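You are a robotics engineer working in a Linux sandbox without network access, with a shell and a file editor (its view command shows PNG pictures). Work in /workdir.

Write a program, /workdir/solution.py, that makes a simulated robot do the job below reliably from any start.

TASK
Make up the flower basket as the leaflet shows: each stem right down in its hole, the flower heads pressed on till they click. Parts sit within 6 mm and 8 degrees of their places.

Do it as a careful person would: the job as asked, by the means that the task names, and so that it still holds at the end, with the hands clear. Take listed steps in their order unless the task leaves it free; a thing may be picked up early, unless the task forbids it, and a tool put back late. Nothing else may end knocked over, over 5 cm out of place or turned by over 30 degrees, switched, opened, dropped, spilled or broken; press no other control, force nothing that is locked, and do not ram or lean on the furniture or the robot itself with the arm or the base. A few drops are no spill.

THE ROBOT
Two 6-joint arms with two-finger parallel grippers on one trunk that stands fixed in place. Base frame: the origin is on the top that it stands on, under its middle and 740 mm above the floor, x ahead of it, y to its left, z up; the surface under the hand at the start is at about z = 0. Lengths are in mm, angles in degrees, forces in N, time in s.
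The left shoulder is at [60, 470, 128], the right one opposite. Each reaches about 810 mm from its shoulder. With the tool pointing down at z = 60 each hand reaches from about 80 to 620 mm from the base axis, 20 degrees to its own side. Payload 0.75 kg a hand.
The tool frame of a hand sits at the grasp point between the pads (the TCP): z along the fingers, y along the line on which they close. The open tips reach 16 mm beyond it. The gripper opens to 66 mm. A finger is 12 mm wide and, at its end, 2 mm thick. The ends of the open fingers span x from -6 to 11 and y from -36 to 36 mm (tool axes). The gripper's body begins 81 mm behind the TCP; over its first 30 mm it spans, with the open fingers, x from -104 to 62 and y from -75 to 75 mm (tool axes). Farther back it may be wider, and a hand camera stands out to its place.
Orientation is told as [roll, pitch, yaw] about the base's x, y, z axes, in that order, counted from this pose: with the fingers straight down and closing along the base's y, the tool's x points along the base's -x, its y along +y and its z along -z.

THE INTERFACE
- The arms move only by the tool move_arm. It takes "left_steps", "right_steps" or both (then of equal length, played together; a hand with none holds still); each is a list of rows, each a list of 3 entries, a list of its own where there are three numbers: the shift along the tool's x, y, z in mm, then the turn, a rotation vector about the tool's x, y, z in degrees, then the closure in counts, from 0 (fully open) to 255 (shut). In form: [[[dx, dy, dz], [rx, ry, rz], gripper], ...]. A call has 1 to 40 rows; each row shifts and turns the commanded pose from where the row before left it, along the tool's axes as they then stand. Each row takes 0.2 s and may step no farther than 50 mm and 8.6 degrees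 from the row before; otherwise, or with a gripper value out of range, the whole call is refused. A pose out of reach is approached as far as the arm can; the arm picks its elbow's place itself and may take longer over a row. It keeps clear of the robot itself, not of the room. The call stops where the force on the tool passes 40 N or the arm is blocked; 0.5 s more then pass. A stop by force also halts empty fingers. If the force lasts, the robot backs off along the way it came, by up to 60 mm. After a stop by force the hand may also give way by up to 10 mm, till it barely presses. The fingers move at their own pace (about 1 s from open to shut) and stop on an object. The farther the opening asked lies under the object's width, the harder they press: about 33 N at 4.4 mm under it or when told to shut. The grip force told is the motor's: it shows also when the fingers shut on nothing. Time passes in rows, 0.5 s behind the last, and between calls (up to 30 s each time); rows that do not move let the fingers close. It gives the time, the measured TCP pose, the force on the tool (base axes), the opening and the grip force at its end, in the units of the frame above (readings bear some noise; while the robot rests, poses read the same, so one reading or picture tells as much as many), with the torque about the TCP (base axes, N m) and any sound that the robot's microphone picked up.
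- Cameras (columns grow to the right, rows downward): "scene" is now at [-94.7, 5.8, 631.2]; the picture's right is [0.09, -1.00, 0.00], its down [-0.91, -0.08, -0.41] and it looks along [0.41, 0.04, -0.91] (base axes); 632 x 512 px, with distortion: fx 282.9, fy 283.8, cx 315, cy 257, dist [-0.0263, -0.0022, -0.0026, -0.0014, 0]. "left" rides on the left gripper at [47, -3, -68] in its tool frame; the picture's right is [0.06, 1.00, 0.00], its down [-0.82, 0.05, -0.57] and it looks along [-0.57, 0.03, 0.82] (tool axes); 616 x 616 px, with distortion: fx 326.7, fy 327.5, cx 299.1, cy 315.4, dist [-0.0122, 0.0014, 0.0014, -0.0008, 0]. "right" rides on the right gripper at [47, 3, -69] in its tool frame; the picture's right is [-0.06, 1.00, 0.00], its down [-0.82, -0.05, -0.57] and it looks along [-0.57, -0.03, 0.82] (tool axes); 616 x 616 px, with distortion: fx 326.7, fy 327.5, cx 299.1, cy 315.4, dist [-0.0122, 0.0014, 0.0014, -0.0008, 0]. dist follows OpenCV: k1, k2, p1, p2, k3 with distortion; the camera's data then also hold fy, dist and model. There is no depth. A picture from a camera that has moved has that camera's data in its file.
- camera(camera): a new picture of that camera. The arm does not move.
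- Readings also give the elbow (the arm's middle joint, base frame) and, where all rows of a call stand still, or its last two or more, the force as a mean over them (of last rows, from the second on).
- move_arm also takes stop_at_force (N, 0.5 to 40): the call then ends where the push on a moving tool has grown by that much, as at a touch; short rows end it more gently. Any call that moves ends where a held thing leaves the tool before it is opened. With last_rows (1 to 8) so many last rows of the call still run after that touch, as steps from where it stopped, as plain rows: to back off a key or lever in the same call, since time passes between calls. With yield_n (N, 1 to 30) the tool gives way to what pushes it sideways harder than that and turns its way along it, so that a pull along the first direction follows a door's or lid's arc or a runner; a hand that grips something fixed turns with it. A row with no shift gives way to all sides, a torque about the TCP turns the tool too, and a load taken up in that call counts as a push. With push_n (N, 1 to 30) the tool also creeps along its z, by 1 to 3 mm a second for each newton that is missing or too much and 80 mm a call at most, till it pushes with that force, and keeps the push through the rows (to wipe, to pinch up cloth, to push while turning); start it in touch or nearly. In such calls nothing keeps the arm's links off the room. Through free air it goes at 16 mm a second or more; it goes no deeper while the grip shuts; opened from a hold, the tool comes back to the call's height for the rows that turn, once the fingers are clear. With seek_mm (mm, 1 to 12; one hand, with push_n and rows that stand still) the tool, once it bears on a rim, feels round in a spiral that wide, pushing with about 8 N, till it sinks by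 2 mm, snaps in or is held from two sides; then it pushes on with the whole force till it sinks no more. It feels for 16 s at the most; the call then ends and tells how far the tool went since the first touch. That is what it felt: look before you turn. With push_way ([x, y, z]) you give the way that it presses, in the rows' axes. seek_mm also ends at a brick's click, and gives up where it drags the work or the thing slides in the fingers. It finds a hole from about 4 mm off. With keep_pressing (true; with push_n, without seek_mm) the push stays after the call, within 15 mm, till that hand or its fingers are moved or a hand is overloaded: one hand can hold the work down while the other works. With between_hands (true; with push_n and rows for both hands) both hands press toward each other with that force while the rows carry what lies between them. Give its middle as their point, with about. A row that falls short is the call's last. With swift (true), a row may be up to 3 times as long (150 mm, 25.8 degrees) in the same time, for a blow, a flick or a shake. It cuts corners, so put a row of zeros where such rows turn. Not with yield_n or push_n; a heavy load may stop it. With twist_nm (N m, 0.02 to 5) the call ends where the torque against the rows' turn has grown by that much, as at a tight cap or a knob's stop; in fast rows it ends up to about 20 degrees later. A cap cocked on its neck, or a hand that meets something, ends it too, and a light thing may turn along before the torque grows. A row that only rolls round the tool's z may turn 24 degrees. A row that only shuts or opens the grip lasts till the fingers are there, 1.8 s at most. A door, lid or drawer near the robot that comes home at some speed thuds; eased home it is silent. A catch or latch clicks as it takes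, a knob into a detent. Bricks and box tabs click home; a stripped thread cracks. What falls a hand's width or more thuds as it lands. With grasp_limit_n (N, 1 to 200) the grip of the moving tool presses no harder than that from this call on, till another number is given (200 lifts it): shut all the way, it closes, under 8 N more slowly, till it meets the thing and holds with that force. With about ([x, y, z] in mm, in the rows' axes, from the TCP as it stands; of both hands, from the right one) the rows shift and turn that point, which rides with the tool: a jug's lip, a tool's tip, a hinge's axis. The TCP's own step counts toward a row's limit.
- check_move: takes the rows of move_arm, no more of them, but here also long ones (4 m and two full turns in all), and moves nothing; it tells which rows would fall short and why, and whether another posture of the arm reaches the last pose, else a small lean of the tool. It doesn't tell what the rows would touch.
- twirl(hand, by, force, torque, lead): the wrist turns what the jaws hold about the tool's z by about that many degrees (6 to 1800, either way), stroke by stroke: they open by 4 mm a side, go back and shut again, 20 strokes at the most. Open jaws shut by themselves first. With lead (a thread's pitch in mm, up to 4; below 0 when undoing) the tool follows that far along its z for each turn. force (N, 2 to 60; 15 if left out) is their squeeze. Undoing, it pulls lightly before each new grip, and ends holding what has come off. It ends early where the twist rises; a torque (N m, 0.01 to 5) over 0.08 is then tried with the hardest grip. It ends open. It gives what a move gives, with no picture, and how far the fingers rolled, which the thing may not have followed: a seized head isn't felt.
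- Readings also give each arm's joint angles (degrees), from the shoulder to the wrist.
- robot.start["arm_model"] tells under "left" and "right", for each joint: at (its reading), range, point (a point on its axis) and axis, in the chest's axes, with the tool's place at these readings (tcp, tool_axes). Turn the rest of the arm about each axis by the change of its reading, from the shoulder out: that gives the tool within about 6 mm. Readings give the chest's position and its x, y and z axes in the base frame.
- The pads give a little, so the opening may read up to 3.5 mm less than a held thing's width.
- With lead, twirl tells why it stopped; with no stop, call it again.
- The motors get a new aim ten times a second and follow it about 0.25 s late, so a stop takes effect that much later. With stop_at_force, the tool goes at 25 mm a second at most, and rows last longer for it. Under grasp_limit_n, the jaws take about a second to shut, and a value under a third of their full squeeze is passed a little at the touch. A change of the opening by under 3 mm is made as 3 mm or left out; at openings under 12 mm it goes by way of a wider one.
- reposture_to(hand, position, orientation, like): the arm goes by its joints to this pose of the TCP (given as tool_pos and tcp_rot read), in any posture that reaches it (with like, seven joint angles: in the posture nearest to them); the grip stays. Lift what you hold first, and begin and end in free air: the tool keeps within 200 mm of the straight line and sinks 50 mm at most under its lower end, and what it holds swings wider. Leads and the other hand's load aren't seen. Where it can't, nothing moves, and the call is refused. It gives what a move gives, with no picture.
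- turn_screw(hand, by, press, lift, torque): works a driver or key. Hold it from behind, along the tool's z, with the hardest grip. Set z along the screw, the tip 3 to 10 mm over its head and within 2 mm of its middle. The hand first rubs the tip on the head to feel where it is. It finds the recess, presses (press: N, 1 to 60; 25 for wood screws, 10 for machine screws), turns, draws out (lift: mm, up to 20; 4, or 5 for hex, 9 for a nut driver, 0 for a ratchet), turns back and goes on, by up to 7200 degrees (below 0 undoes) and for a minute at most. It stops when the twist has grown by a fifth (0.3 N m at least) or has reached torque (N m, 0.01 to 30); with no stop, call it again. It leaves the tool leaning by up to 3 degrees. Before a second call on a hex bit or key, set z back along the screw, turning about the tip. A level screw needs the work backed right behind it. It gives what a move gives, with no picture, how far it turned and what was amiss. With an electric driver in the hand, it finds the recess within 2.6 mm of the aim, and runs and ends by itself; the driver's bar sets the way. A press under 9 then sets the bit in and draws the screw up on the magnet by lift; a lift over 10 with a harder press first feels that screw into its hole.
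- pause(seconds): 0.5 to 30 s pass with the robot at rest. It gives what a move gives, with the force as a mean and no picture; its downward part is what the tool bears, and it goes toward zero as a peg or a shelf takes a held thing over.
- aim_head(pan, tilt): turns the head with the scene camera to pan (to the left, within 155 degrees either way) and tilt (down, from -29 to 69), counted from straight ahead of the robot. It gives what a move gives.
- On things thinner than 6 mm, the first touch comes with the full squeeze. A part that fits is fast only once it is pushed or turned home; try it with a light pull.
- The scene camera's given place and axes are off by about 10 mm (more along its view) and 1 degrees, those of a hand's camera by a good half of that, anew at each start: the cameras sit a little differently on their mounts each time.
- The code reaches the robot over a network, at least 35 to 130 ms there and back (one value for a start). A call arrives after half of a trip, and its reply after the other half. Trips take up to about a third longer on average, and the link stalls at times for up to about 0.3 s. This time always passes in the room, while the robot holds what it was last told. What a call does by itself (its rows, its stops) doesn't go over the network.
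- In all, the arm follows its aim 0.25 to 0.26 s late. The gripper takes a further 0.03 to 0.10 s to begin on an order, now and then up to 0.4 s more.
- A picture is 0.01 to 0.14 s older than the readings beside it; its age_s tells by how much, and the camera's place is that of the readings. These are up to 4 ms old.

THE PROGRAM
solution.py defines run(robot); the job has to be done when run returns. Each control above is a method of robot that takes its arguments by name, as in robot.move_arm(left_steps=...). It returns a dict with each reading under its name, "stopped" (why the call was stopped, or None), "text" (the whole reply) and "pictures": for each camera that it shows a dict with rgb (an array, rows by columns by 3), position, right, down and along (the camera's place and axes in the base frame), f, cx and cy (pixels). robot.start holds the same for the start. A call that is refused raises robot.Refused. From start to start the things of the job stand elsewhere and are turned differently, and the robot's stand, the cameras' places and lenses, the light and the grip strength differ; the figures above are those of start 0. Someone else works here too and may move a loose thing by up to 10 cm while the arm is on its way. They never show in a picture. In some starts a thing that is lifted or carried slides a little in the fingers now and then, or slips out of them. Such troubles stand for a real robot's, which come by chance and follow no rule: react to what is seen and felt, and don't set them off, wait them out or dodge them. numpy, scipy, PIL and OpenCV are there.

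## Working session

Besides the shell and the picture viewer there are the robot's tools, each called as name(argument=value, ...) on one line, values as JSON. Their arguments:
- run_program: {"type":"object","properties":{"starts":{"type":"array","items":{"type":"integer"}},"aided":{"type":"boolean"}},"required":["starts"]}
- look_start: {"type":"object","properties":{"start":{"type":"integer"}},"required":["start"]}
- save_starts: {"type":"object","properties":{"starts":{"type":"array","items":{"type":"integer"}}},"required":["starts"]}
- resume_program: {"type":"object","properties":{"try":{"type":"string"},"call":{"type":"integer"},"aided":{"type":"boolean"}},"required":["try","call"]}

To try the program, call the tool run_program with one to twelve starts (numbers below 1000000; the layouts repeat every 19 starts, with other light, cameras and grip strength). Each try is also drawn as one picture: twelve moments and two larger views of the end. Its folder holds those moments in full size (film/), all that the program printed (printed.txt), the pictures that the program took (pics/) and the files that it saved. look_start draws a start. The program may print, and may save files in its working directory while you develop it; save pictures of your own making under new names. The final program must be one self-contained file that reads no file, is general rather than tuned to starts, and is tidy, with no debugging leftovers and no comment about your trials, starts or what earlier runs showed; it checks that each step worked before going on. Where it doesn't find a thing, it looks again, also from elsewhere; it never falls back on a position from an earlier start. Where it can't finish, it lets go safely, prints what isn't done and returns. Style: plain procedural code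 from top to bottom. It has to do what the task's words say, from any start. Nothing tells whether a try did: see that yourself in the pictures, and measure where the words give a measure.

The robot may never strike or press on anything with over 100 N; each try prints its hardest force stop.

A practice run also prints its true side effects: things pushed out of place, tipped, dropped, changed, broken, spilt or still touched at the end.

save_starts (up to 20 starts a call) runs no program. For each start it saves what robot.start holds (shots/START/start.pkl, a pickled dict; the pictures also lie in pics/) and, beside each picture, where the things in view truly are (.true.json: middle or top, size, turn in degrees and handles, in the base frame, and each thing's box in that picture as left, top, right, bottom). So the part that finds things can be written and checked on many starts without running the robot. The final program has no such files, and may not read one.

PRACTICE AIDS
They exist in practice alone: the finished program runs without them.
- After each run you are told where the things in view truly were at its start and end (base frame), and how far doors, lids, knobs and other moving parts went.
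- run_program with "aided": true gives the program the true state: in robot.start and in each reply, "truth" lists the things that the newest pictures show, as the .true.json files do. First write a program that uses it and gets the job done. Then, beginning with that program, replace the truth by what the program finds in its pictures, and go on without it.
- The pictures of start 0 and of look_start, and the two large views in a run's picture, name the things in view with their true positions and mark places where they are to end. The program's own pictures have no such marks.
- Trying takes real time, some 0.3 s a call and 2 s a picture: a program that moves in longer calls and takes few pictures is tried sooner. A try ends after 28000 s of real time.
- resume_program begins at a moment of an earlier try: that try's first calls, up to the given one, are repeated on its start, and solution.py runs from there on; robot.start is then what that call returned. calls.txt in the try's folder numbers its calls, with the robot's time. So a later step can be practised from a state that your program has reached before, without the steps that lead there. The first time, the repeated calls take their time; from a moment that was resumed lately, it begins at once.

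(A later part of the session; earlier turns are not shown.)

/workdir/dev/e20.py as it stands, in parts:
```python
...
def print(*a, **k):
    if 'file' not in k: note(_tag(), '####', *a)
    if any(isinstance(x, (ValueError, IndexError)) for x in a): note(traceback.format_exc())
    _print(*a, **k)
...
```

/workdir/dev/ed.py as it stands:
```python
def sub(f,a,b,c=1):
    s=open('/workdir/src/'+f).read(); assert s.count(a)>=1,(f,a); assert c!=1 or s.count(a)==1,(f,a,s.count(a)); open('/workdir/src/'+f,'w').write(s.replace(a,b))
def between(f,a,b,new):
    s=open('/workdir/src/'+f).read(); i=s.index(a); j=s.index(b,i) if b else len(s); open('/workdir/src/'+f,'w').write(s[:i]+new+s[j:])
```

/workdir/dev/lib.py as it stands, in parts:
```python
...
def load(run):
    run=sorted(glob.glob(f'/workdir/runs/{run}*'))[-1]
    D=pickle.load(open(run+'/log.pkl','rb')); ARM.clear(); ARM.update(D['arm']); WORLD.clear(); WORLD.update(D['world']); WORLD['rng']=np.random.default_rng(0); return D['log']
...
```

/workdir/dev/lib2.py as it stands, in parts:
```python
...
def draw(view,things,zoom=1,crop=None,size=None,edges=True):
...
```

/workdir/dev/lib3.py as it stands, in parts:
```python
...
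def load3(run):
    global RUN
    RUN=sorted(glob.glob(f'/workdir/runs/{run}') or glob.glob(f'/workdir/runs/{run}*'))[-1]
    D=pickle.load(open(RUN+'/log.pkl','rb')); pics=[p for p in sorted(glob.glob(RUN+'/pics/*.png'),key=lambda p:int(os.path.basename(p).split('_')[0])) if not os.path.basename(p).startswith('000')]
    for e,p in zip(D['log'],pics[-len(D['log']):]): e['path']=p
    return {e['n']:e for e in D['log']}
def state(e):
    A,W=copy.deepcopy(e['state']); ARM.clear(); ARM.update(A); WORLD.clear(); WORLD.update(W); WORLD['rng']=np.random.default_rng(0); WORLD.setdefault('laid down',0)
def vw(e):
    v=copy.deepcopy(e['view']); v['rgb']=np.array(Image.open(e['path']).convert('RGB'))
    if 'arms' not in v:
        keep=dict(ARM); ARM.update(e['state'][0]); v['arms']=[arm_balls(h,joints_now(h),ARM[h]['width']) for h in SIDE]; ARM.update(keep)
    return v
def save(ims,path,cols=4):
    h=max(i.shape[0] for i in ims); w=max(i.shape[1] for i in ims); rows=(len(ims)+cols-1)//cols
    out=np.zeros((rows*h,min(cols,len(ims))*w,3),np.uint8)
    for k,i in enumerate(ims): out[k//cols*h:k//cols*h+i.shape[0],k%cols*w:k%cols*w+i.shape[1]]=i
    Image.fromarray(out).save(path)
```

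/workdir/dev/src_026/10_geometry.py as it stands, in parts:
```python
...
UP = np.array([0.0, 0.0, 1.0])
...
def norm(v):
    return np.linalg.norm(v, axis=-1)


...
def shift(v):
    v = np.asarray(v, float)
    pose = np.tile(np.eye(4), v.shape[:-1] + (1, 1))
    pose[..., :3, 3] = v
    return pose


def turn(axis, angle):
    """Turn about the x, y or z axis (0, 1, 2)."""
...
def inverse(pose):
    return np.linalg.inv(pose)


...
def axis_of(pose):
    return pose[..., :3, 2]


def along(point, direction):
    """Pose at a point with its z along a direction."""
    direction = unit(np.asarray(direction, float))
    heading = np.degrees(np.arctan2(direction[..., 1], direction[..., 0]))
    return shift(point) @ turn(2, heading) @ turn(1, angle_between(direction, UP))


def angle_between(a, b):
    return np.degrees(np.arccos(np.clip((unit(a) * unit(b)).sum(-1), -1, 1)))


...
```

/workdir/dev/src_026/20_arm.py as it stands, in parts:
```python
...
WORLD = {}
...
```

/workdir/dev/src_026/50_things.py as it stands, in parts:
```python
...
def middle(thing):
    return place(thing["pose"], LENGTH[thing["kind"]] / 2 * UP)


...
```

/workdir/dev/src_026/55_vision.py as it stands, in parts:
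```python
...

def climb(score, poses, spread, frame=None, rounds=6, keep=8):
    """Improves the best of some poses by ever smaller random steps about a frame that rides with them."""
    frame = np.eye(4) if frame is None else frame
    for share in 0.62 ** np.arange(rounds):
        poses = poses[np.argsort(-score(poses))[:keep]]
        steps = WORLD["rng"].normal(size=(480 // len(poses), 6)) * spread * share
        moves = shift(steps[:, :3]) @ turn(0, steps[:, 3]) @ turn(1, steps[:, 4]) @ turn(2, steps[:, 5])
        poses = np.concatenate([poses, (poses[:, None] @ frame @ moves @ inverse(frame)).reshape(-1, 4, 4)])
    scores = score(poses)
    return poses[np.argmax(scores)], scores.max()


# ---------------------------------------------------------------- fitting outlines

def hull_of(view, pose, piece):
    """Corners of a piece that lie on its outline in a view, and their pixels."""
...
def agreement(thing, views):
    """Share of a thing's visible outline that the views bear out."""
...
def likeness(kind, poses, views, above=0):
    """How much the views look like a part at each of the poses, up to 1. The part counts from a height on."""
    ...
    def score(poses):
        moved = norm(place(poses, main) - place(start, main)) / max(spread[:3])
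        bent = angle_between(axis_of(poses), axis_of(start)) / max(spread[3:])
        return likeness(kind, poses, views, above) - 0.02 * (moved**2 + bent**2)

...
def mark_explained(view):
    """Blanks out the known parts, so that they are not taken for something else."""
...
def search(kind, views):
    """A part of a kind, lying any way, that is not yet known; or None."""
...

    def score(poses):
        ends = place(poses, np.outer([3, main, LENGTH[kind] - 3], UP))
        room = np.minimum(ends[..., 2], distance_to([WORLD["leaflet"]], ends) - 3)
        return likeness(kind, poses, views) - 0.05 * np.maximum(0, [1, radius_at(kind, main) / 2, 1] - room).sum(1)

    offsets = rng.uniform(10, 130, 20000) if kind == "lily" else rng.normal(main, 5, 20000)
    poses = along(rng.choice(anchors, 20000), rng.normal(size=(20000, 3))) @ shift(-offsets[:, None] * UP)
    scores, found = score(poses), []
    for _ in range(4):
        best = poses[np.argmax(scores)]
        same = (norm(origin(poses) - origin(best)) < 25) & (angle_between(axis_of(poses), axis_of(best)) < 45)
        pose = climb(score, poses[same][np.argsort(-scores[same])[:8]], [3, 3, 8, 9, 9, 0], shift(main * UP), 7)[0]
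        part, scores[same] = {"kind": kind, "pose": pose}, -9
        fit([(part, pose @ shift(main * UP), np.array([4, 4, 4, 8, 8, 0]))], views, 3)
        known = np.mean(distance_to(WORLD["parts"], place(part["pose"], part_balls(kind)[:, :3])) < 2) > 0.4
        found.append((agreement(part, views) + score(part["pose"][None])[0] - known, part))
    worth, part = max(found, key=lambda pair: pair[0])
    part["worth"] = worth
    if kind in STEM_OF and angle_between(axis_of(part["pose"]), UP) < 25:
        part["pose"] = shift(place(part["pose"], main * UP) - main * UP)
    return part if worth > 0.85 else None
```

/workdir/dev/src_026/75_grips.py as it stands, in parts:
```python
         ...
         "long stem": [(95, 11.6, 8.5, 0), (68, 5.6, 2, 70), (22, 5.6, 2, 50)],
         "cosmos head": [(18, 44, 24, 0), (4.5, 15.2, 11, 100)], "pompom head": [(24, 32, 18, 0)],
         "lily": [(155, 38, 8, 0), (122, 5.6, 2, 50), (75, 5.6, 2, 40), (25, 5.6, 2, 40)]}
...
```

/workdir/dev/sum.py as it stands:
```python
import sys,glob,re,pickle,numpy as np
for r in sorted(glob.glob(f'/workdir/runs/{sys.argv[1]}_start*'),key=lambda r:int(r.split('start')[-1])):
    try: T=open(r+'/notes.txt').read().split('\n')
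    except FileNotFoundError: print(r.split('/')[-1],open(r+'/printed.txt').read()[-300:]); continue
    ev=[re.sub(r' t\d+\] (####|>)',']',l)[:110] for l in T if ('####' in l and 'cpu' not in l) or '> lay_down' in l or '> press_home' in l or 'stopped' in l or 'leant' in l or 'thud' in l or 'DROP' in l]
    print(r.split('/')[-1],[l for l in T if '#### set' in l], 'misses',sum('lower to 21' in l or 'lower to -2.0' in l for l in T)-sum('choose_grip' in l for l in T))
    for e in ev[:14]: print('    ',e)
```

```bash
cd /workdir; python dev/sum.py 027 | grep -v 'held thing left' | cut -c1-150; echo; grep -n -A22 'DROP cosmos' runs/027_start41/notes.txt | cut -c1-200
```

```text
027_start38 ['[730 t903] #### set 16 snaps 6 cpu 55 wall 1588'] misses -6
     [229 t272] DROP short stem share 0.8 [ 306.88 -167.87  208.98]
     !! 230 heard: thud
     [262] lay_down 
     [284] lay_down 
     [499] Trouble: the cosmos head was not gripped as planned
     [517 t639] DROP cosmos head share 0.8 [300.32 121.44 157.53]
     [676 t833] DROP lily share 0.0 [ 379.21 -197.81  225.43]
027_start39 ['[668 t881] #### set 16 snaps 6 cpu 53 wall 1619'] misses -5
     [68 t89] DROP leaf sprig share 0.4 [ 287.48 -326.52  158.39]
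     [238 t323] DROP short stem share 0.4 [ 211.92 -195.82  146.66]
     [265] Trouble: the short stem was not gripped as planned
     !! 303 heard: thud
     [502 t663] DROP pompom head share 0.2 [295.03 139.32 112.49]
     [615] Trouble: the lily is not where it was
027_start41 ['[640 t842] #### set 11 snaps 2 cpu 55 wall 1408'] misses -12
     [131] Trouble: no free way for the arm
     [142] lay_down 
     [194 t252] DROP short stem share 0.6 [ 266.89 -189.31  164.02]
     [447 t559] DROP cosmos head share 0.6 [296.89 150.57 133.69]
     [509] Trouble: the cosmos head was not gripped as planned
     [528] Trouble: the cosmos head was not gripped as planned
     [547] Trouble: the cosmos head was not gripped as planned
     [565] Trouble: the cosmos head was not gripped as planned
     [583] Trouble: the cosmos head was not gripped as planned
     [601] Trouble: the cosmos head was not gripped as planned
     [619] Trouble: the cosmos head was not gripped as planned
     [638] Trouble: the cosmos head was not gripped as planned
027_start43 ['[1075 t1344] #### set 11 snaps 2 cpu 96 wall 2213'] misses -8
     [124 t146] DROP leaf sprig share 0.6 [409.84   7.2  185.76]
     !! 125 heard: thud, thud
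     [152] Trouble: the leaf sprig was not gripped as planned
     [169] lay_down 
     [362 t440] DROP long stem share 1.0 [296.36  41.26 249.49]
     [599 t723] DROP cosmos head share 0.2 [306.2  179.55 106.91]
     [647] Trouble: the cosmos head is not where it was
     [740] Trouble: a cosmos head is not to be found
     [831] Trouble: a cosmos head is not to be found
     [849] Trouble: the cosmos head was not gripped as planned
     [942] Trouble: a cosmos head is not to be found
027_start45 ['[744 t971] #### set 16 snaps 6 cpu 55 wall 1672'] misses -6
     [207 t264] DROP short stem share 0.6 [281.98 -88.96 285.12]
     !! 208 heard: thud
     [236] lay_down 
     !! 265 stopped in row 1 (right hand): the force on the tool passed its limit at 50 N (the readings are from af
     [267] Trouble: the short stem was not gripped as planned
     [357 t471] DROP long stem share 0.6 [ 306.53 -177.12  194.49]
     [521 t679] DROP cosmos head share 1.0 [269.6  122.97 181.8 ]
     !! 522 heard: thud
     [549] lay_down 
027_start47 ['[769 t973] #### set 16 snaps 6 cpu 57 wall 1697'] misses -8
     [94 t112] DROP leaf sprig share 0.6 [ 360.59 -357.16  262.45]
     !! 95 heard: thud
     [250 t314] DROP short stem share 0.6 [ 319.24 -172.53  175.78]
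     !! 251 heard: thud
     [274] lay_down 
     !! 294 stopped in row 5 (right hand): the force on the tool passed its limit at 44 N (the readings are from af
     [294] Trouble: the arm stopped: stopped in row 5 (right hand): the force on the tool passed its limit at 44 N 
     !! 304 stopped in row 5 (right hand): the force on the tool passed its limit at 44 N (the readings are from af
     [304] Trouble: the arm stopped: stopped in row 5 (right hand): the force on the tool passed its limit at 44 N 
     !! 316 stopped in row 3 (right hand): the force on the tool passed its limit at 44 N (the readings are from af
     [316] Trouble: the hand could not be set in place
     [461 t592] DROP cosmos head share 0.0 [284.  182.   88.7]
027_start48 ['[709 t919] #### set 16 snaps 6 cpu 53 wall 1627'] misses -5
     [176 t225] DROP short stem share 1.0 [ 210.71 -119.26  213.16]
     !! 177 heard: thud
     [229] lay_down 
     [253] lay_down 
     [485 t632] DROP cosmos head share 0.2 [244.4  173.99 103.16]
     [638 t822] DROP lily share 1.0 [321.69 -85.46 341.59]
     !! 639 heard: thud, thud
027_start49 ['[387 t502] #### set 5 snaps 0 cpu 35 wall 814'] misses -10
     [62 t76] DROP leaf sprig share 1.0 [ 346.21 -271.84  369.49]
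     !! 63 heard: thud, thud
     !! 64 heard: thud
     [150] Trouble: no free way for the arm
     [161] lay_down 
     [297 t372] DROP short stem share 0.6 [ 289.72 -191.27  178.35]
     !! 298 heard: thud
     !! 317 stopped in row 5 (right hand): the force on the tool passed its limit at 40 N (the readings are from af
     [317] Trouble: the arm stopped: stopped in row 5 (right hand): the force on the tool passed its limit at 40 N 
     !! 329 stopped in row 3 (right hand): the force on the tool passed its limit at 41 N (the readings are from af
     [329] Trouble: the hand could not be set in place
     !! 340 stopped in row 4 (right hand): the force on the tool passed its limit at 45 N (the readings are from af
027_start50 ['[736 t940] #### set 16 snaps 6 cpu 57 wall 1693'] misses -5
     [140] lay_down 
     [326 t416] DROP long stem share 0.6 [ 256.91 -246.31  204.23]
     [416] Trouble: no free way for the arm
     [521 t661] DROP pompom head share 0.0 [301.5  155.35  92.87]
     [649 t823] DROP lily share 0.0 [ 332.34 -255.66  226.13]
     !! 650 heard: thud, thud
     [674] lay_down 
027_start51 ['[685 t795] #### set 16 snaps 6 cpu 49 wall 1434'] misses -1
     [154 t170] DROP leaf sprig share 0.2 [ 418.94 -305.6   119.1 ]
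     [272 t306] DROP short stem share 0.0 [ 251.56 -227.66  134.79]
     [634 t729] DROP lily share 0.2 [ 368.26 -151.65  247.28]
027_start53 ['[712 t854] #### set 16 snaps 6 cpu 57 wall 1541'] misses -1
     [69 t80] DROP leaf sprig share 0.0 [ 395.56 -240.59  132.  ]
     [365 t433] DROP long stem share 0.6 [320.67 -80.98 221.11]
     !! 366 heard: thud
     [459] Trouble: no free way for the arm
     [564 t674] DROP pompom head share 0.0 [338.82 204.97  94.05]
027_start54 ['[702 t882] #### set 16 snaps 6 cpu 57 wall 1577'] misses -5
     [75 t91] DROP leaf sprig share 0.0 [ 226.16 -403.24  115.94]
     [329 t415] DROP long stem share 0.8 [ 240.53 -307.84  213.68]
     !! 331 heard: thud
     [382] Trouble: no free way for the arm
     [385] Trouble: no free way for the arm
     [462 t586] DROP cosmos head share 0.2 [254.38 130.57 111.71]

165:[447 t559] DROP cosmos head share 0.6 [296.89 150.57 133.69]
166-[449 t562] #### Trouble: the arm stopped on its way: the held thing left the tool
167-[449 t562] > take_stock 
168-[454 t567] > seek cosmos head
169-[461 t578] search cosmos head [329.22 218.98  23.53] tilt 112.9 worth 1.22 true-est [ 0.78 10.02 -6.53] tilt 180 z [4.0, 29.0] 
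170-[467 t584] search cosmos head [327.6  226.13  20.58] tilt 148.6 worth 1.19 true-est [ 2.4   2.87 -3.58] tilt 180 z [4.0, 29.0] 
171-[467 t584] choose_grip == cosmos head [293.11 331.56  16.62] tilt 0.0 hold ['left', 18.0, 20.0, 9.0] worth 6.3 open 66 lean 20 
172-[470 t588] settle 0.90 cosmos head [294.2  331.36  16.71] tilt 0.3 true-est [-4.2   3.64  0.29] tilt 0 z [4.0, 29.0] 
173-[475 t597] pick_up width 31.3 
174-[481 t602] settle 0.92 short stem [354.54  93.88  62.49] tilt 0.3 true-est [-0.54  4.12 -0.49] tilt 0 z [22.0, 101.0] 
175-[481 t602] settle 0.93 cosmos head [353.71  92.86 161.43] tilt 0.6 true-est [-1.71  4.14 -0.43] tilt 0 z [149.0, 174.0] 
176-[481 t602] measure foot in seat [-1.01 -0.39 54.56] tilt 0.6 in hand [ 8.66 -0.03 23.83] basket [327.46  44.86   0.14] width 31.3 
177-[481 t602] hover hole 4 worth 8.3 q [ 45.54  17.65  88.82  17.62  62.76 -59.85] 
178-[485 t606] settle 0.93 short stem [354.86  93.85  61.97] tilt 0.3 true-est [-0.86  4.15  0.03] tilt 0 z [22.0, 101.0] 
179-[485 t606] settle 0.94 cosmos head [355.68  94.11 124.17] tilt 1.8 true-est [-1.68  4.89 -0.17] tilt 1 z [111.0, 137.0] 
180-[485 t606] measure foot in seat [ 0.65  0.98 17.4 ] tilt 1.6 in hand [ 8.99 -0.6  22.73] basket [327.59  44.84   0.16] width 42.8 
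181-[492 t613] come_to miss [ 0.08  0.34 -0.15] 
182-[493 t615] lower to -2.0: [ 0.62 -1.1   0.56] F [0.3 0.  7. ] 
183-!! 494 heard: snap
184-[495 t618] relax load 3.0 snaps 2 
185-[499 t621] settle 0.89 cosmos head [353.97  96.16 107.46] tilt 0.2 true-est [-0.97  3.84 -0.46] tilt 2 z [93.0, 120.0] 
186-[499 t621] choose_grip == cosmos head [327.6  226.13  20.58] tilt 148.6 hold ['left', 4.5, 100.0, 9.0] worth -4.1 open 37.2 lean 49 
187-[503 t626] settle 0.81 cosmos head [327.46 226.41  20.52] tilt 148.7 true-est [ 2.54  2.59 -3.52] tilt 180 z [4.0, 29.0] 
```

```bash
cd /workdir && sed -n 188,225p runs/027_start41/notes.txt | cut -c1-170; cat > /tmp/a.py <<'E'
exec(open('/workdir/dev/lib3.py').read())
L=load3('027_start41')
ims=[]
ns=[n for n in L if 456<=n<=467 or n==503]
tgt=[p for p in L[503]['state'][1]['parts'] if p['kind']=='cosmos head' and 'hole' not in p]
for n in ns:
    e=L[n]; state(e); v=vw(e); print(n,v['camera'],e['stack'][-3:])
    ims.append(draw(v,tgt,4,(middle(tgt[0]),45),300))
save(ims,'/tmp/a.png',4)
E
python /tmp/a.py
```

```text
[509 t638] #### Trouble: the cosmos head was not gripped as planned
[509 t638] > take_stock 
[512 t642] > seek cosmos head
[519 t652] search cosmos head [333.05 223.53  17.7 ] tilt 176.0 worth 1.76 true-est [-3.05  3.47 -0.7 ] tilt 180 z [4.0, 29.0] 
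[519 t652] choose_grip == cosmos head [333.05 223.53  17.7 ] tilt 176.0 hold ['left', 4.5, 130.0, 12.5] worth -8.3 open 37.2 lean 49 
[522 t658] settle 0.84 cosmos head [331.12 223.58  17.7 ] tilt 176.1 true-est [-1.12  3.42 -0.7 ] tilt 180 z [4.0, 29.0] 
[528 t668] #### Trouble: the cosmos head was not gripped as planned
[528 t668] > take_stock 
[530 t670] > seek cosmos head
[537 t680] search cosmos head [335.61 220.54  17.77] tilt 175.9 worth 1.78 true-est [-2.61  3.46 -0.77] tilt 180 z [4.0, 29.0] 
[537 t680] choose_grip == cosmos head [335.61 220.54  17.77] tilt 175.9 hold ['left', 4.5, 130.0, 12.5] worth -8.2 open 37.2 lean 48 
[541 t687] settle 0.86 cosmos head [334.24 220.27  17.79] tilt 176.0 true-est [-1.24  3.73 -0.79] tilt 180 z [4.0, 29.0] 
[547 t697] #### Trouble: the cosmos head was not gripped as planned
[547 t697] > take_stock 
[549 t700] > seek cosmos head
[556 t710] search cosmos head [337.18 219.45  17.2 ] tilt 179.1 worth 1.78 true-est [-2.18  3.55 -0.2 ] tilt 180 z [4.0, 29.0] 
[556 t710] choose_grip == cosmos head [337.18 219.45  17.2 ] tilt 179.1 hold ['left', 4.5, 130.0, 12.5] worth -8.3 open 37.2 lean 50 
[559 t715] settle 0.83 cosmos head [335.47 220.52  17.21] tilt 179.1 true-est [-0.47  2.48 -0.21] tilt 180 z [4.0, 29.0] 
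[565 t725] #### Trouble: the cosmos head was not gripped as planned
[565 t725] > take_stock 
[567 t727] > seek cosmos head
[574 t737] search cosmos head [339.74 218.    17.14] tilt 178.6 worth 1.74 true-est [-2.74  4.   -0.14] tilt 180 z [4.0, 29.0] 
[574 t737] choose_grip == cosmos head [339.74 218.    17.14] tilt 178.6 hold ['left', 4.5, 130.0, 12.5] worth -11.3 open 37.2 lean 51 
[577 t743] settle 0.80 cosmos head [338.02 218.81  17.12] tilt 178.7 true-est [-1.02  3.19 -0.12] tilt 180 z [4.0, 29.0] 
[583 t753] #### Trouble: the cosmos head was not gripped as planned
[583 t753] > take_stock 
[585 t755] > seek cosmos head
[592 t765] search cosmos head [341.79 215.67  17.35] tilt 173.8 worth 1.76 true-est [-2.79  3.33 -0.35] tilt 180 z [4.0, 29.0] 
[592 t765] choose_grip == cosmos head [341.79 215.67  17.35] tilt 173.8 hold ['left', 4.5, 130.0, 12.5] worth -14.9 open 26.2 lean 45 
[595 t770] settle 0.92 cosmos head [341.52 216.37  17.43] tilt 173.9 true-est [-2.52  2.63 -0.43] tilt 180 z [4.0, 29.0] 
[601 t780] #### Trouble: the cosmos head was not gripped as planned
[601 t780] > take_stock 
[603 t781] > seek cosmos head
[610 t791] search cosmos head [338.77 214.05  17.4 ] tilt 176.2 worth 1.78 true-est [-2.77  3.95 -0.4 ] tilt 180 z [4.0, 29.0] 
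[610 t791] choose_grip == cosmos head [338.77 214.05  17.4 ] tilt 176.2 hold ['left', 4.5, 130.0, 12.5] worth -9.0 open 37.2 lean 50 
[613 t797] settle 0.82 cosmos head [337.14 216.    17.38] tilt 176.3 true-est [-1.14  2.   -0.38] tilt 180 z [4.0, 29.0] 
[619 t808] #### Trouble: the cosmos head was not gripped as planned
[619 t808] > take_stock 
457 left ['g', 'seek', 'inspect']
459 left ['g', 'seek', 'inspect']
461 left ['g', 'seek', 'inspect']
463 left ['g', 'seek', 'inspect']
465 left ['g', 'seek', 'inspect']
467 left ['g', 'seek', 'inspect']
503 left ['take_step', 'g', 'pick_up']
```

View /tmp/a.png

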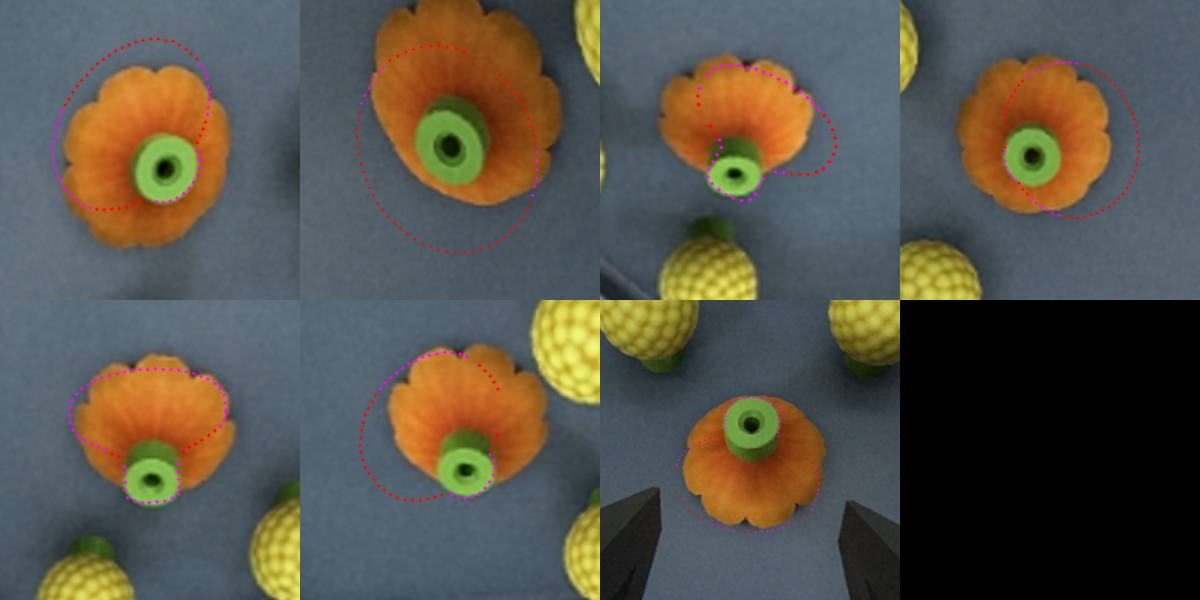

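```bash
cd /workdir && cat > dev/mv.py <<'E'
import pickle,sys,glob,numpy as np
D=pickle.load(open(glob.glob(f'/workdir/runs/{sys.argv[1]}')[0]+'/log.pkl','rb'))
rs=[tuple(map(int,a.split('-'))) for a in sys.argv[2:]]
for m in D['moves']:
    if any(a<=m['n']<=b for a,b in rs):
        r=m['r']; h=m['kw'].get('hand') or ('left' if 'left_steps' in m['kw'] else 'right')
        print(m['n'],'/'.join(b for b in m['by'][-4:] if b!='g'),h,m['kw'].get('grasp_limit_n',''),'w',r[h+'_width'],'ff',r[h+'_finger_force'],'pos',r[h+'_tool_pos'],'F',r[h+'_force'],r.get('heard',''),(r['stopped'] or '')[:60])
E
python dev/mv.py 027_start41 504-509 523-528 542-547 596-601; echo; sed -n '/DROP cosmos/,$p' runs/027_start43/notes.txt | cut -c1-170 | head -60
```

```text
504 pick_up/move_straight/follow left  w 37.7 ff 0.0 pos [310.1, 229.3, 46.5] F [-2.9, 5.7, 2.6]  
505 pick_up/move_straight/follow left  w 37.7 ff 0.0 pos [326.7, 233.1, 32.3] F [-4.3, 4.7, 2.7]  
506 take_step/pick_up/set_opening left 15 w 11.6 ff 12.2 pos [328.4, 230.7, 34.2] F [-0.7, 2.1, 3.2]  
507 take_step/pick_up/set_opening left 200 w 10.2 ff 32.9 pos [328.3, 230.2, 34.4] F [-1.4, 2.1, 8.1]  
508 take_step/pick_up/set_opening left 200 w 37.1 ff 0.0 pos [328.7, 229.8, 34.9] F [0.3, 0.5, 0.8]  
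509 pick_up/withdraw/move_straight/follow left  w 37.1 ff 0.1 pos [302.3, 228.0, 82.7] F [0.8, 0.3, -6.3]  
523 pick_up/move_straight/follow left  w 37.1 ff 0.1 pos [307.2, 229.3, 47.2] F [-3.6, 5.4, 2.3]  
524 pick_up/move_straight/follow left  w 37.1 ff 0.0 pos [323.9, 230.8, 32.7] F [-3.2, 4.6, 3.0]  
525 take_step/pick_up/set_opening left 15 w 12.6 ff 10.6 pos [326.7, 230.0, 34.9] F [-1.2, 2.8, 3.1]  
526 take_step/pick_up/set_opening left 200 w 10.2 ff 33.1 pos [326.6, 229.8, 34.8] F [-1.6, 2.2, 2.8]  
527 take_step/pick_up/set_opening left 200 w 37.1 ff 0.0 pos [326.6, 229.8, 34.8] F [-0.5, 0.5, -0.6]  
528 pick_up/withdraw/move_straight/follow left  w 37.1 ff 0.0 pos [299.0, 230.8, 84.2] F [1.6, -0.1, -5.8]  
542 pick_up/move_straight/follow left  w 37.1 ff 0.1 pos [310.8, 224.8, 46.9] F [0.1, -2.6, 3.9]  
543 pick_up/move_straight/follow left  w 37.1 ff 0.2 pos [326.4, 226.1, 33.8] F [-3.4, 6.4, 2.7]  
544 take_step/pick_up/set_opening left 15 w 11.9 ff 13.4 pos [327.8, 225.1, 34.9] F [-1.9, 4.9, 3.4]  
545 take_step/pick_up/set_opening left 200 w 10.2 ff 32.8 pos [327.7, 224.8, 34.9] F [-2.1, 4.2, 2.5]  
546 take_step/pick_up/set_opening left 200 w 37.1 ff 0.1 pos [327.7, 224.8, 34.9] F [1.2, 0.0, -1.3]  
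547 pick_up/withdraw/move_straight/follow left  w 37.1 ff 0.0 pos [303.6, 222.5, 82.7] F [0.5, -0.1, -7.0]  
596 pick_up/move_straight/follow left  w 25.8 ff 0.1 pos [354.8, 242.6, 49.5] F [1.6, -0.2, 3.5]  
597 pick_up/move_straight/follow left  w 25.8 ff 0.0 pos [345.8, 229.6, 34.3] F [2.4, 0.2, 3.5]  
598 take_step/pick_up/set_opening left 15 w 11.6 ff 15.3 pos [347.2, 227.3, 36.2] F [2.8, -1.2, 6.5]  
599 take_step/pick_up/set_opening left 200 w 10.2 ff 33.0 pos [347.2, 227.7, 36.0] F [-1.6, 0.9, 7.4]  
600 take_step/pick_up/set_opening left 200 w 26.2 ff 0.1 pos [347.2, 227.7, 36.0] F [-0.5, 0.3, 0.0]  
601 pick_up/withdraw/move_straight/follow left  w 26.2 ff 0.0 pos [370.3, 261.6, 73.6] F [-0.6, -0.2, -7.3]  

[599 t723] DROP cosmos head share 0.2 [306.2  179.55 106.91]
[601 t727] #### Trouble: the arm stopped on its way: the held thing left the tool
[601 t727] > take_stock 
[604 t729] > seek cosmos head
[611 t739] search cosmos head [306.04 133.82  19.73] tilt 97.3 worth 1.21 true-est [-10.04  -4.82  -6.73] tilt 180 z [0.0, 25.0] 
[611 t739] choose_grip == cosmos head [279.21 347.61  16.36] tilt 0.0 hold ['left', 18.0, 20.0, 12.5] worth 5.9 open 66 lean 20 
[614 t744] settle 0.92 cosmos head [278.39 348.34  16.35] tilt 0.2 true-est [ 0.61 -3.34  0.65] tilt 0 z [4.0, 29.0] 
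[619 t752] pick_up width 31.6 
[626 t758] settle 0.85 short stem [294.05  -3.25  60.65] tilt 0.5 true-est [-6.05 -3.75  1.35] tilt 0 z [22.0, 101.0] 
[626 t758] settle 0.85 cosmos head [287.06  -1.84 156.59] tilt 0.3 true-est [-5.06 -3.16  0.41] tilt 0 z [144.0, 169.0] 
[626 t758] measure foot in seat [ 7.02 -2.58 48.97] tilt 0.2 in hand [ 8.64  2.09 31.87] basket [331.79  34.88   0.  ] width 31.6 
[626 t758] hover hole 4 worth 8.0 q [63.22 20.96 83.61  2.26 55.49 -6.61] 
[633 t765] settle 0.90 short stem [293.94  -4.63  63.66] tilt 0.6 true-est [-5.94 -2.37 -1.66] tilt 0 z [22.0, 101.0] 
[633 t765] settle 0.93 cosmos head [293.28  -6.42 123.34] tilt 3.3 true-est [-6.28 -2.58 -0.34] tilt 1 z [110.0, 136.0] 
[633 t765] measure foot in seat [ 0.26  1.94 16.8 ] tilt 3.0 in hand [ 7.74 -0.62 29.46] basket [331.84  35.13   0.18] width 43.1 
[634 t767] come_to miss [ 0.22 -0.36 -0.74] 
[635 t768] lower to -2.0: [-0.37  0.71  2.08] F [ 0.6 -2.5  4.2] 
!! 638 heard: snap
[639 t774] relax load 9.0 snaps 2 
[643 t777] settle 0.92 cosmos head [295.44  -4.4  106.89] tilt 1.0 true-est [-9.44 -1.6   0.11] tilt 2 z [93.0, 120.0] 
[643 t777] choose_grip == cosmos head [306.04 133.82  19.73] tilt 97.3 hold ['left', 4.5, 100.0, 9.0] worth -6.4 open 26.2 lean 24 
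[647 t781] settle 0.44 cosmos head [305.28 134.85  19.78] tilt 97.4 true-est [-9.28 -5.85 -6.78] tilt 180 z [0.0, 25.0] 
[647 t781] #### Trouble: the cosmos head is not where it was
[647 t781] > take_stock 
[650 t785] > seek cosmos head
[657 t795] search cosmos head [298.01 136.27  16.56] tilt 113.8 worth 1.15 true-est [-2.01 -7.27 -3.56] tilt 180 z [0.0, 25.0] 
[678 t823] search cosmos head [300.68 123.83  18.03] tilt 110.5 worth 1.14 true-est [-4.68  5.17 -5.03] tilt 180 z [0.0, 25.0] 
[698 t848] search cosmos head [293.28 135.24  13.89] tilt 140.8 worth 1.18 true-est [ 2.72 -6.24 -0.89] tilt 180 z [0.0, 25.0] 
[734 t892] search cosmos head [296.11 131.54  13.53] tilt 140.1 worth 1.18 true-est [-0.11 -2.54 -0.53] tilt 180 z [0.0, 25.0] 
[740 t899] search cosmos head [294.74 128.38   8.74] tilt 66.6 worth 1.12 true-est [1.26 0.62 4.26] tilt 180 z [0.0, 25.0] 
[740 t899] #### Trouble: a cosmos head is not to be found
[740 t899] > take_stock 
[742 t902] > seek cosmos head
[748 t910] search cosmos head [298.56 136.19  16.63] tilt 113.7 worth 1.09 true-est [-2.56 -7.19 -3.63] tilt 180 z [0.0, 25.0] 
[754 t919] search cosmos head [306.9  129.96  16.43] tilt 137.2 worth 0.96 true-est [-10.9   -0.96  -3.43] tilt 180 z [0.0, 25.0] 
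[769 t939] search cosmos head [303.38 124.94  15.28] tilt 144.2 worth 1.26 true-est [-7.38  4.06 -2.28] tilt 180 z [0.0, 25.0] 
[789 t964] search cosmos head [292.8  135.88  15.91] tilt 133.4 worth 1.12 true-est [ 3.2  -6.88 -2.91] tilt 180 z [0.0, 25.0] 
[825 t1008] search cosmos head [296.11 131.84  12.82] tilt 142.4 worth 1.13 true-est [-0.11 -2.84  0.18] tilt 180 z [0.0, 25.0] 
[831 t1015] search cosmos head [296.77 129.56   8.82] tilt 77.2 worth 1.01 true-est [-0.77 -0.56  4.18] tilt 180 z [0.0, 25.0] 
[831 t1015] #### Trouble: a cosmos head is not to be found
[831 t1015] > take_stock 
[833 t1019] > seek cosmos head
[839 t1027] search cosmos head [299.98 130.54  11.36] tilt 177.1 worth 1.70 true-est [-3.98 -1.54  1.64] tilt 180 z [0.0, 25.0] 
[839 t1027] choose_grip == cosmos head [299.98 130.54  11.36] tilt 177.1 hold ['left', 4.5, -120.0, 12.5] worth -16.5 open 37.2 lean 59 
[843 t1034] settle 0.94 cosmos head [297.93 133.12  11.15] tilt 177.7 true-est [-1.93 -4.12  1.85] tilt 180 z [0.0, 25.0] 
[849 t1045] #### Trouble: the cosmos head was not gripped as planned
[849 t1045] > take_stock 
[852 t1049] > seek cosmos head
[859 t1058] search cosmos head [303.1  123.04  14.42] tilt 145.7 worth 1.11 true-est [-5.1   2.96 -1.42] tilt 180 z [0.0, 25.0] 
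[880 t1087] search cosmos head [300.06 121.61  18.99] tilt 107.7 worth 1.10 true-est [-2.06  4.39 -5.99] tilt 180 z [0.0, 25.0] 
[900 t1111] search cosmos head [294.38 132.47  15.79] tilt 138.6 worth 0.97 true-est [ 3.62 -6.47 -2.79] tilt 180 z [0.0, 25.0] 
[936 t1155] search cosmos head [299.51 129.84  13.01] tilt 149.1 worth 1.16 true-est [-1.51 -3.84 -0.01] tilt 180 z [0.0, 25.0] 
[942 t1162] search cosmos head [295.04 136.41  20.66] tilt 174.7 worth 0.92 true-est [  2.96 -10.41  -7.66] tilt 180 z [0.0, 25.0] 
[942 t1162] #### Trouble: a cosmos head is not to be found
[942 t1162] > take_stock 
[944 t1166] > seek cosmos head
[950 t1174] search cosmos head [300.74 133.94  16.63] tilt 118.1 worth 1.11 true-est [-2.74 -7.94 -3.63] tilt 180 z [0.0, 25.0] 
[971 t1202] search cosmos head [301.38 122.1   18.59] tilt 112.6 worth 1.12 true-est [-3.38  3.9  -5.59] tilt 180 z [0.0, 25.0] 
[991 t1226] search cosmos head [294.46 132.25  15.25] tilt 139.2 worth 0.96 true-est [ 3.54 -6.25 -2.25] tilt 180 z [0.0, 25.0] 
[1027 t1270] search cosmos head [299.95 128.91  12.06] tilt 146.4 worth 1.15 true-est [-1.95 -2.91  0.94] tilt 180 z [0.0, 25.0] 
```

```bash
cd /workdir && cat > /tmp/a.py <<'E'
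exec(open('/workdir/dev/lib3.py').read())
L=load3('027_start43')
for last,c in ((657,(299.5,131.5,12.5)),(678,(299.5,131.5,12.5)),(839,(299.5,131.5,12.5))):
    ns=[n for n in L if last-5<=n<=last][-3:]
    state(L[last]); views=[mark_explained(vw(L[n])) for n in ns]
    kind='cosmos head'
    p={'kind':kind,'pose':along(np.array(c)+12.5*UP,-UP)}
    print(ns,'start',likeness(kind,p['pose'][None],views),agreement(p,views))
    pose,s=climb(lambda P:likeness(kind,P,views),p['pose'][None],[3,3,8,9,9,0],shift(18*UP),7)
    p['pose']=pose; print(' climbed',s,middle(p),angle_between(axis_of(pose),UP),agreement(p,views))
    for k in range(3):
        q=search(kind,views); print(' search',q and (middle(q),angle_between(axis_of(q['pose']),UP),q['worth'],likeness(kind,q['pose'][None],views)))
    if last==657: save([draw(v,[p],4,(middle(p),45),300) for v in views],'/tmp/a.png',3)
E
python /tmp/a.py
```

```text
[653, 655, 657] start [0.76] 0.9346733668341709
 climbed 0.9377065270530749 [299.86 130.49  10.83] 174.9980994719229 0.9393939393939394
 search (array([300.27, 131.84,  10.41]), np.float64(163.82469537797553), np.float64(1.3849718352280722), array([0.69]))
 search (array([301.28, 123.51,  15.49]), np.float64(128.06464401373486), np.float64(1.0683151691720387), array([0.56]))
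 search (array([300.19, 131.84,  10.37]), np.float64(163.95395170564092), np.float64(1.3814559809274307), array([0.68]))
[674, 676, 678] start [0.31] 0.8554216867469879
 climbed 0.7786364302275292 [303.23 130.01  11.6 ] 174.52185353900452 0.9470198675496688
 search (array([298.29, 124.65,  18.51]), np.float64(109.40063407604717), np.float64(1.1560808172482069), array([0.54]))
 search (array([297.7 , 125.52,  18.69]), np.float64(109.17497120140045), np.float64(1.09883367909663), array([0.5]))
 search (array([302.92, 130.39,  12.07]), np.float64(178.85981933041572), np.float64(1.3759342112643285), array([0.61]))
[835, 837, 839] start [0.77] 0.9296482412060302
 climbed 0.9385257087948561 [300.05 130.31  11.09] 174.96126581819806 0.9296482412060302
 search (array([299.98, 130.45,  11.31]), np.float64(177.30007205019228), np.float64(1.6105978445109013), array([0.84]))
 search (array([299.85, 130.49,  11.24]), np.float64(179.1330277440209), np.float64(1.5995033990401801), array([0.82]))
 search (array([296.94, 135.67,  16.21]), np.float64(119.75197360586648), np.float64(1.1199487064228923), array([0.6]))
```

```bash
cd /workdir && nproc && cat > dev/srch.py <<'E'
exec(open('/workdir/dev/lib3.py').read())
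import re,sys
from multiprocessing import Pool
def one(run):
    L=load3(run); out=[]
    seen=set()
    for l in open(RUN+'/notes.txt'):
        m=re.match(r'\[(\d+) t\d+\] search (\w+ ?[a-z]*) \[',l)
        if not m or int(m[1]) in seen: continue
        n,kind=int(m[1]),m[2].strip(); seen.add(n)
        if n not in L or 'seek' not in L[n]['stack'] or (len(sys.argv)>2 and sys.argv[2] not in kind): continue
        ns=[k for k in L if k<=n][-3:]; state(L[n]); views=[vw(L[k]) for k in ns]
        t0=time.process_time(); p=search(kind,views); dt=time.process_time()-t0
        c=[t for k in ns for t in L[k]['truth'] if t['name']==kind]
        if not p or not c: out.append((run,n,kind,0,99,99,dt)); continue
        t=min(c,key=lambda t:norm(np.array(t['centre'])-middle(p)))
        out.append((run,n,kind,p['worth'],norm(np.array(t['centre'])-middle(p)),abs(t['tilt']-angle_between(axis_of(p['pose']),UP)),dt))
    return out
import time
if __name__=='__main__':
    runs=[os.path.basename(r) for r in sorted(glob.glob(f'/workdir/runs/{sys.argv[1]}_start*'))]
    R=sum(Pool(4).map(one,runs,1),[])
    bad=[r for r in R if r[4]>11 or r[5]>10]
    for r in bad: print(r[0],r[1],r[2],'worth %.2f off %.0f tilt %.0f'%r[3:6])
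    good=[r for r in R if r not in bad]
    print(len(R),'bad',len(bad),'good worth pct',np.percentile([r[3] for r in good],[0,5,25,50]),'cpu',np.mean([r[6] for r in R]))
E
time OMP_NUM_THREADS=1 OPENBLAS_NUM_THREADS=1 python dev/srch.py 027
```

```text
2
027_start38 244 short stem worth 1.38 off 10 tilt 10
027_start38 277 short stem worth 1.93 off 12 tilt 0
027_start39 514 pompom head worth 1.88 off 83 tilt 0
027_start41 574 cosmos head worth 1.18 off 12 tilt 51
027_start41 592 cosmos head worth 1.18 off 9 tilt 35
027_start43 391 long stem worth 1.12 off 11 tilt 129
027_start43 419 long stem worth 1.25 off 448 tilt 115
027_start43 461 long stem worth 1.06 off 64 tilt 121
027_start43 475 long stem worth 0.96 off 14 tilt 3
027_start43 481 long stem worth 0.93 off 436 tilt 62
027_start43 487 long stem worth 0.87 off 480 tilt 131
027_start43 678 cosmos head worth 1.11 off 7 tilt 26
027_start43 698 cosmos head worth 1.17 off 7 tilt 40
027_start43 734 cosmos head worth 1.16 off 2 tilt 38
027_start43 740 cosmos head worth 1.01 off 3 tilt 102
027_start43 754 cosmos head worth 0.00 off 99 tilt 99
027_start43 769 cosmos head worth 1.17 off 7 tilt 25
027_start43 789 cosmos head worth 1.08 off 7 tilt 41
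027_start43 825 cosmos head worth 1.18 off 3 tilt 37
027_start43 831 cosmos head worth 0.93 off 8 tilt 125
027_start43 839 cosmos head worth 1.15 off 9 tilt 67
027_start43 859 cosmos head worth 1.20 off 5 tilt 20
027_start43 880 cosmos head worth 1.01 off 8 tilt 61
027_start43 900 cosmos head worth 1.04 off 10 tilt 51
027_start43 936 cosmos head worth 1.14 off 4 tilt 31
027_start43 942 cosmos head worth 1.06 off 4 tilt 105
027_start43 971 cosmos head worth 1.11 off 7 tilt 69
027_start43 991 cosmos head worth 0.95 off 7 tilt 40
027_start43 1027 cosmos head worth 1.13 off 4 tilt 31
027_start43 1033 cosmos head worth 0.88 off 13 tilt 138
027_start43 1041 cosmos head worth 1.10 off 8 tilt 68
027_start43 1062 cosmos head worth 1.13 off 8 tilt 65
027_start45 534 cosmos head worth 0.98 off 22 tilt 60
027_start47 108 leaf sprig worth 1.13 off 15 tilt 43
027_start50 534 pompom head worth 1.86 off 68 tilt 0
027_start51 167 leaf sprig worth 1.16 off 41 tilt 72
027_start53 577 pompom head worth 1.96 off 66 tilt 0
125 bad 37 good worth pct [0.94 1.27 1.61 1.73] cpu 0.899352043264
real	1m4.654s
user	1m52.666s
sys	0m7.375s
```

```bash
cd /workdir && python - <<'E'
exec(open('dev/ed.py').read())
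between('55_vision.py','def climb(','\n\n# ---------------------------------------------------------------- fitting outlines','''def jiggled(poses, count, spread, frame):
    """For each pose a row of poses: itself and random steps from it, about a frame that rides with it."""
    steps = WORLD["rng"].normal(size=(count, 6)) * spread * (np.arange(count) > 0)[:, None]
    moves = shift(steps[:, :3]) @ turn(0, steps[:, 3]) @ turn(1, steps[:, 4]) @ turn(2, steps[:, 5])
    return poses[:, None] @ (frame @ moves @ inverse(frame))


def climb(score, poses, spread, frame=np.eye(4), rounds=6):
    """Improves the best of some poses by ever smaller random steps. Returns the best pose and its score."""
    for share in 0.62 ** np.arange(rounds):
        poses = poses[np.argsort(-score(poses))[:8]]
        poses = jiggled(poses, 480 // len(poses), np.multiply(spread, share), frame).reshape(-1, 4, 4)
    scores = score(poses)
    return poses[np.argmax(scores)], scores.max()
''')
sub('55_vision.py','''    scores, found = score(poses), []
    for _ in range(4):
''','''    scores, found = score(poses), []
    for count, share in ((1000, 1.0), (500, 0.7), (250, 0.5)):
        rows = jiggled(poses[np.argsort(-scores)[:count]], 16000 // count, share * np.r_[4, 4, 6, 12, 12, 0],
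                       shift(main * UP))
        scores = score(rows.reshape(-1, 4, 4)).reshape(count, -1)
        poses, scores = rows[range(count), scores.argmax(1)], scores.max(1)
    for _ in range(4):
''')
sub('55_vision.py','''        pose = climb(score, poses[same][np.argsort(-scores[same])[:8]], [3, 3, 8, 9, 9, 0], shift(main * UP), 7)[0]
''','''        pose = climb(score, poses[same], [2, 2, 6, 6, 6, 0], shift(main * UP))[0]
''')
sub('75_grips.py','(4.5, 15.2, 11, 100)','(4.5, 15.2, 7, 100)')
E
cat dev/lib.py | head -12; sed -i 's/Pool(4)/Pool(2)/' dev/srch.py; dev/build.sh e20; time OMP_NUM_THREADS=1 OPENBLAS_NUM_THREADS=1 python dev/srch.py 027
```

```text
import glob,sys,os
sys.path.insert(0,'/workdir/dev')
for f in sorted(glob.glob('/workdir/src/*.py')): exec(compile(open(f).read(),f,'exec'))
exec(open('/workdir/dev/devlib.py').read())
from mont import mont
from PIL import Image
def load(run):
    run=sorted(glob.glob(f'/workdir/runs/{run}*'))[-1]
    D=pickle.load(open(run+'/log.pkl','rb')); ARM.clear(); ARM.update(D['arm']); WORLD.clear(); WORLD.update(D['world']); WORLD['rng']=np.random.default_rng(0); return D['log']
def rectify(view,foot,axis,length,half=28,res=0.1):
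    # picture laid onto the plane through the axis that faces the camera
    side=unit(np.cross(axis,foot-origin(view['pose'])))
027_start38 244 short stem worth 1.39 off 11 tilt 11
027_start38 277 short stem worth 1.93 off 12 tilt 0
027_start39 257 short stem worth 1.54 off 4 tilt 15
027_start39 514 pompom head worth 1.89 off 83 tilt 0
027_start43 144 leaf sprig worth 1.42 off 12 tilt 23
027_start43 391 long stem worth 1.02 off 15 tilt 127
027_start43 419 long stem worth 1.25 off 448 tilt 115
027_start43 461 long stem worth 1.00 off 65 tilt 122
027_start43 475 long stem worth 0.92 off 13 tilt 3
027_start43 481 long stem worth 0.98 off 458 tilt 117
027_start43 487 long stem worth 0.91 off 480 tilt 131
027_start43 698 cosmos head worth 1.18 off 7 tilt 40
027_start43 734 cosmos head worth 1.17 off 3 tilt 38
027_start43 740 cosmos head worth 1.05 off 5 tilt 15
027_start43 754 cosmos head worth 1.00 off 16 tilt 78
027_start43 789 cosmos head worth 1.09 off 7 tilt 40
027_start43 825 cosmos head worth 1.13 off 3 tilt 38
027_start43 831 cosmos head worth 1.06 off 8 tilt 116
027_start43 900 cosmos head worth 0.97 off 8 tilt 40
027_start43 936 cosmos head worth 1.23 off 4 tilt 38
027_start43 942 cosmos head worth 1.05 off 4 tilt 104
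027_start43 971 cosmos head worth 1.12 off 8 tilt 86
027_start43 991 cosmos head worth 1.04 off 9 tilt 51
027_start43 1027 cosmos head worth 1.15 off 4 tilt 40
027_start43 1033 cosmos head worth 1.07 off 4 tilt 100
027_start45 534 cosmos head worth 1.18 off 7 tilt 32
027_start50 534 pompom head worth 1.90 off 68 tilt 0
027_start51 167 leaf sprig worth 1.42 off 19 tilt 43
027_start53 577 pompom head worth 1.92 off 66 tilt 0
125 bad 29 good worth pct [1.   1.28 1.61 1.72] cpu 1.5233669113360002
real	1m44.661s
user	2m54.413s
sys	0m23.483s
```

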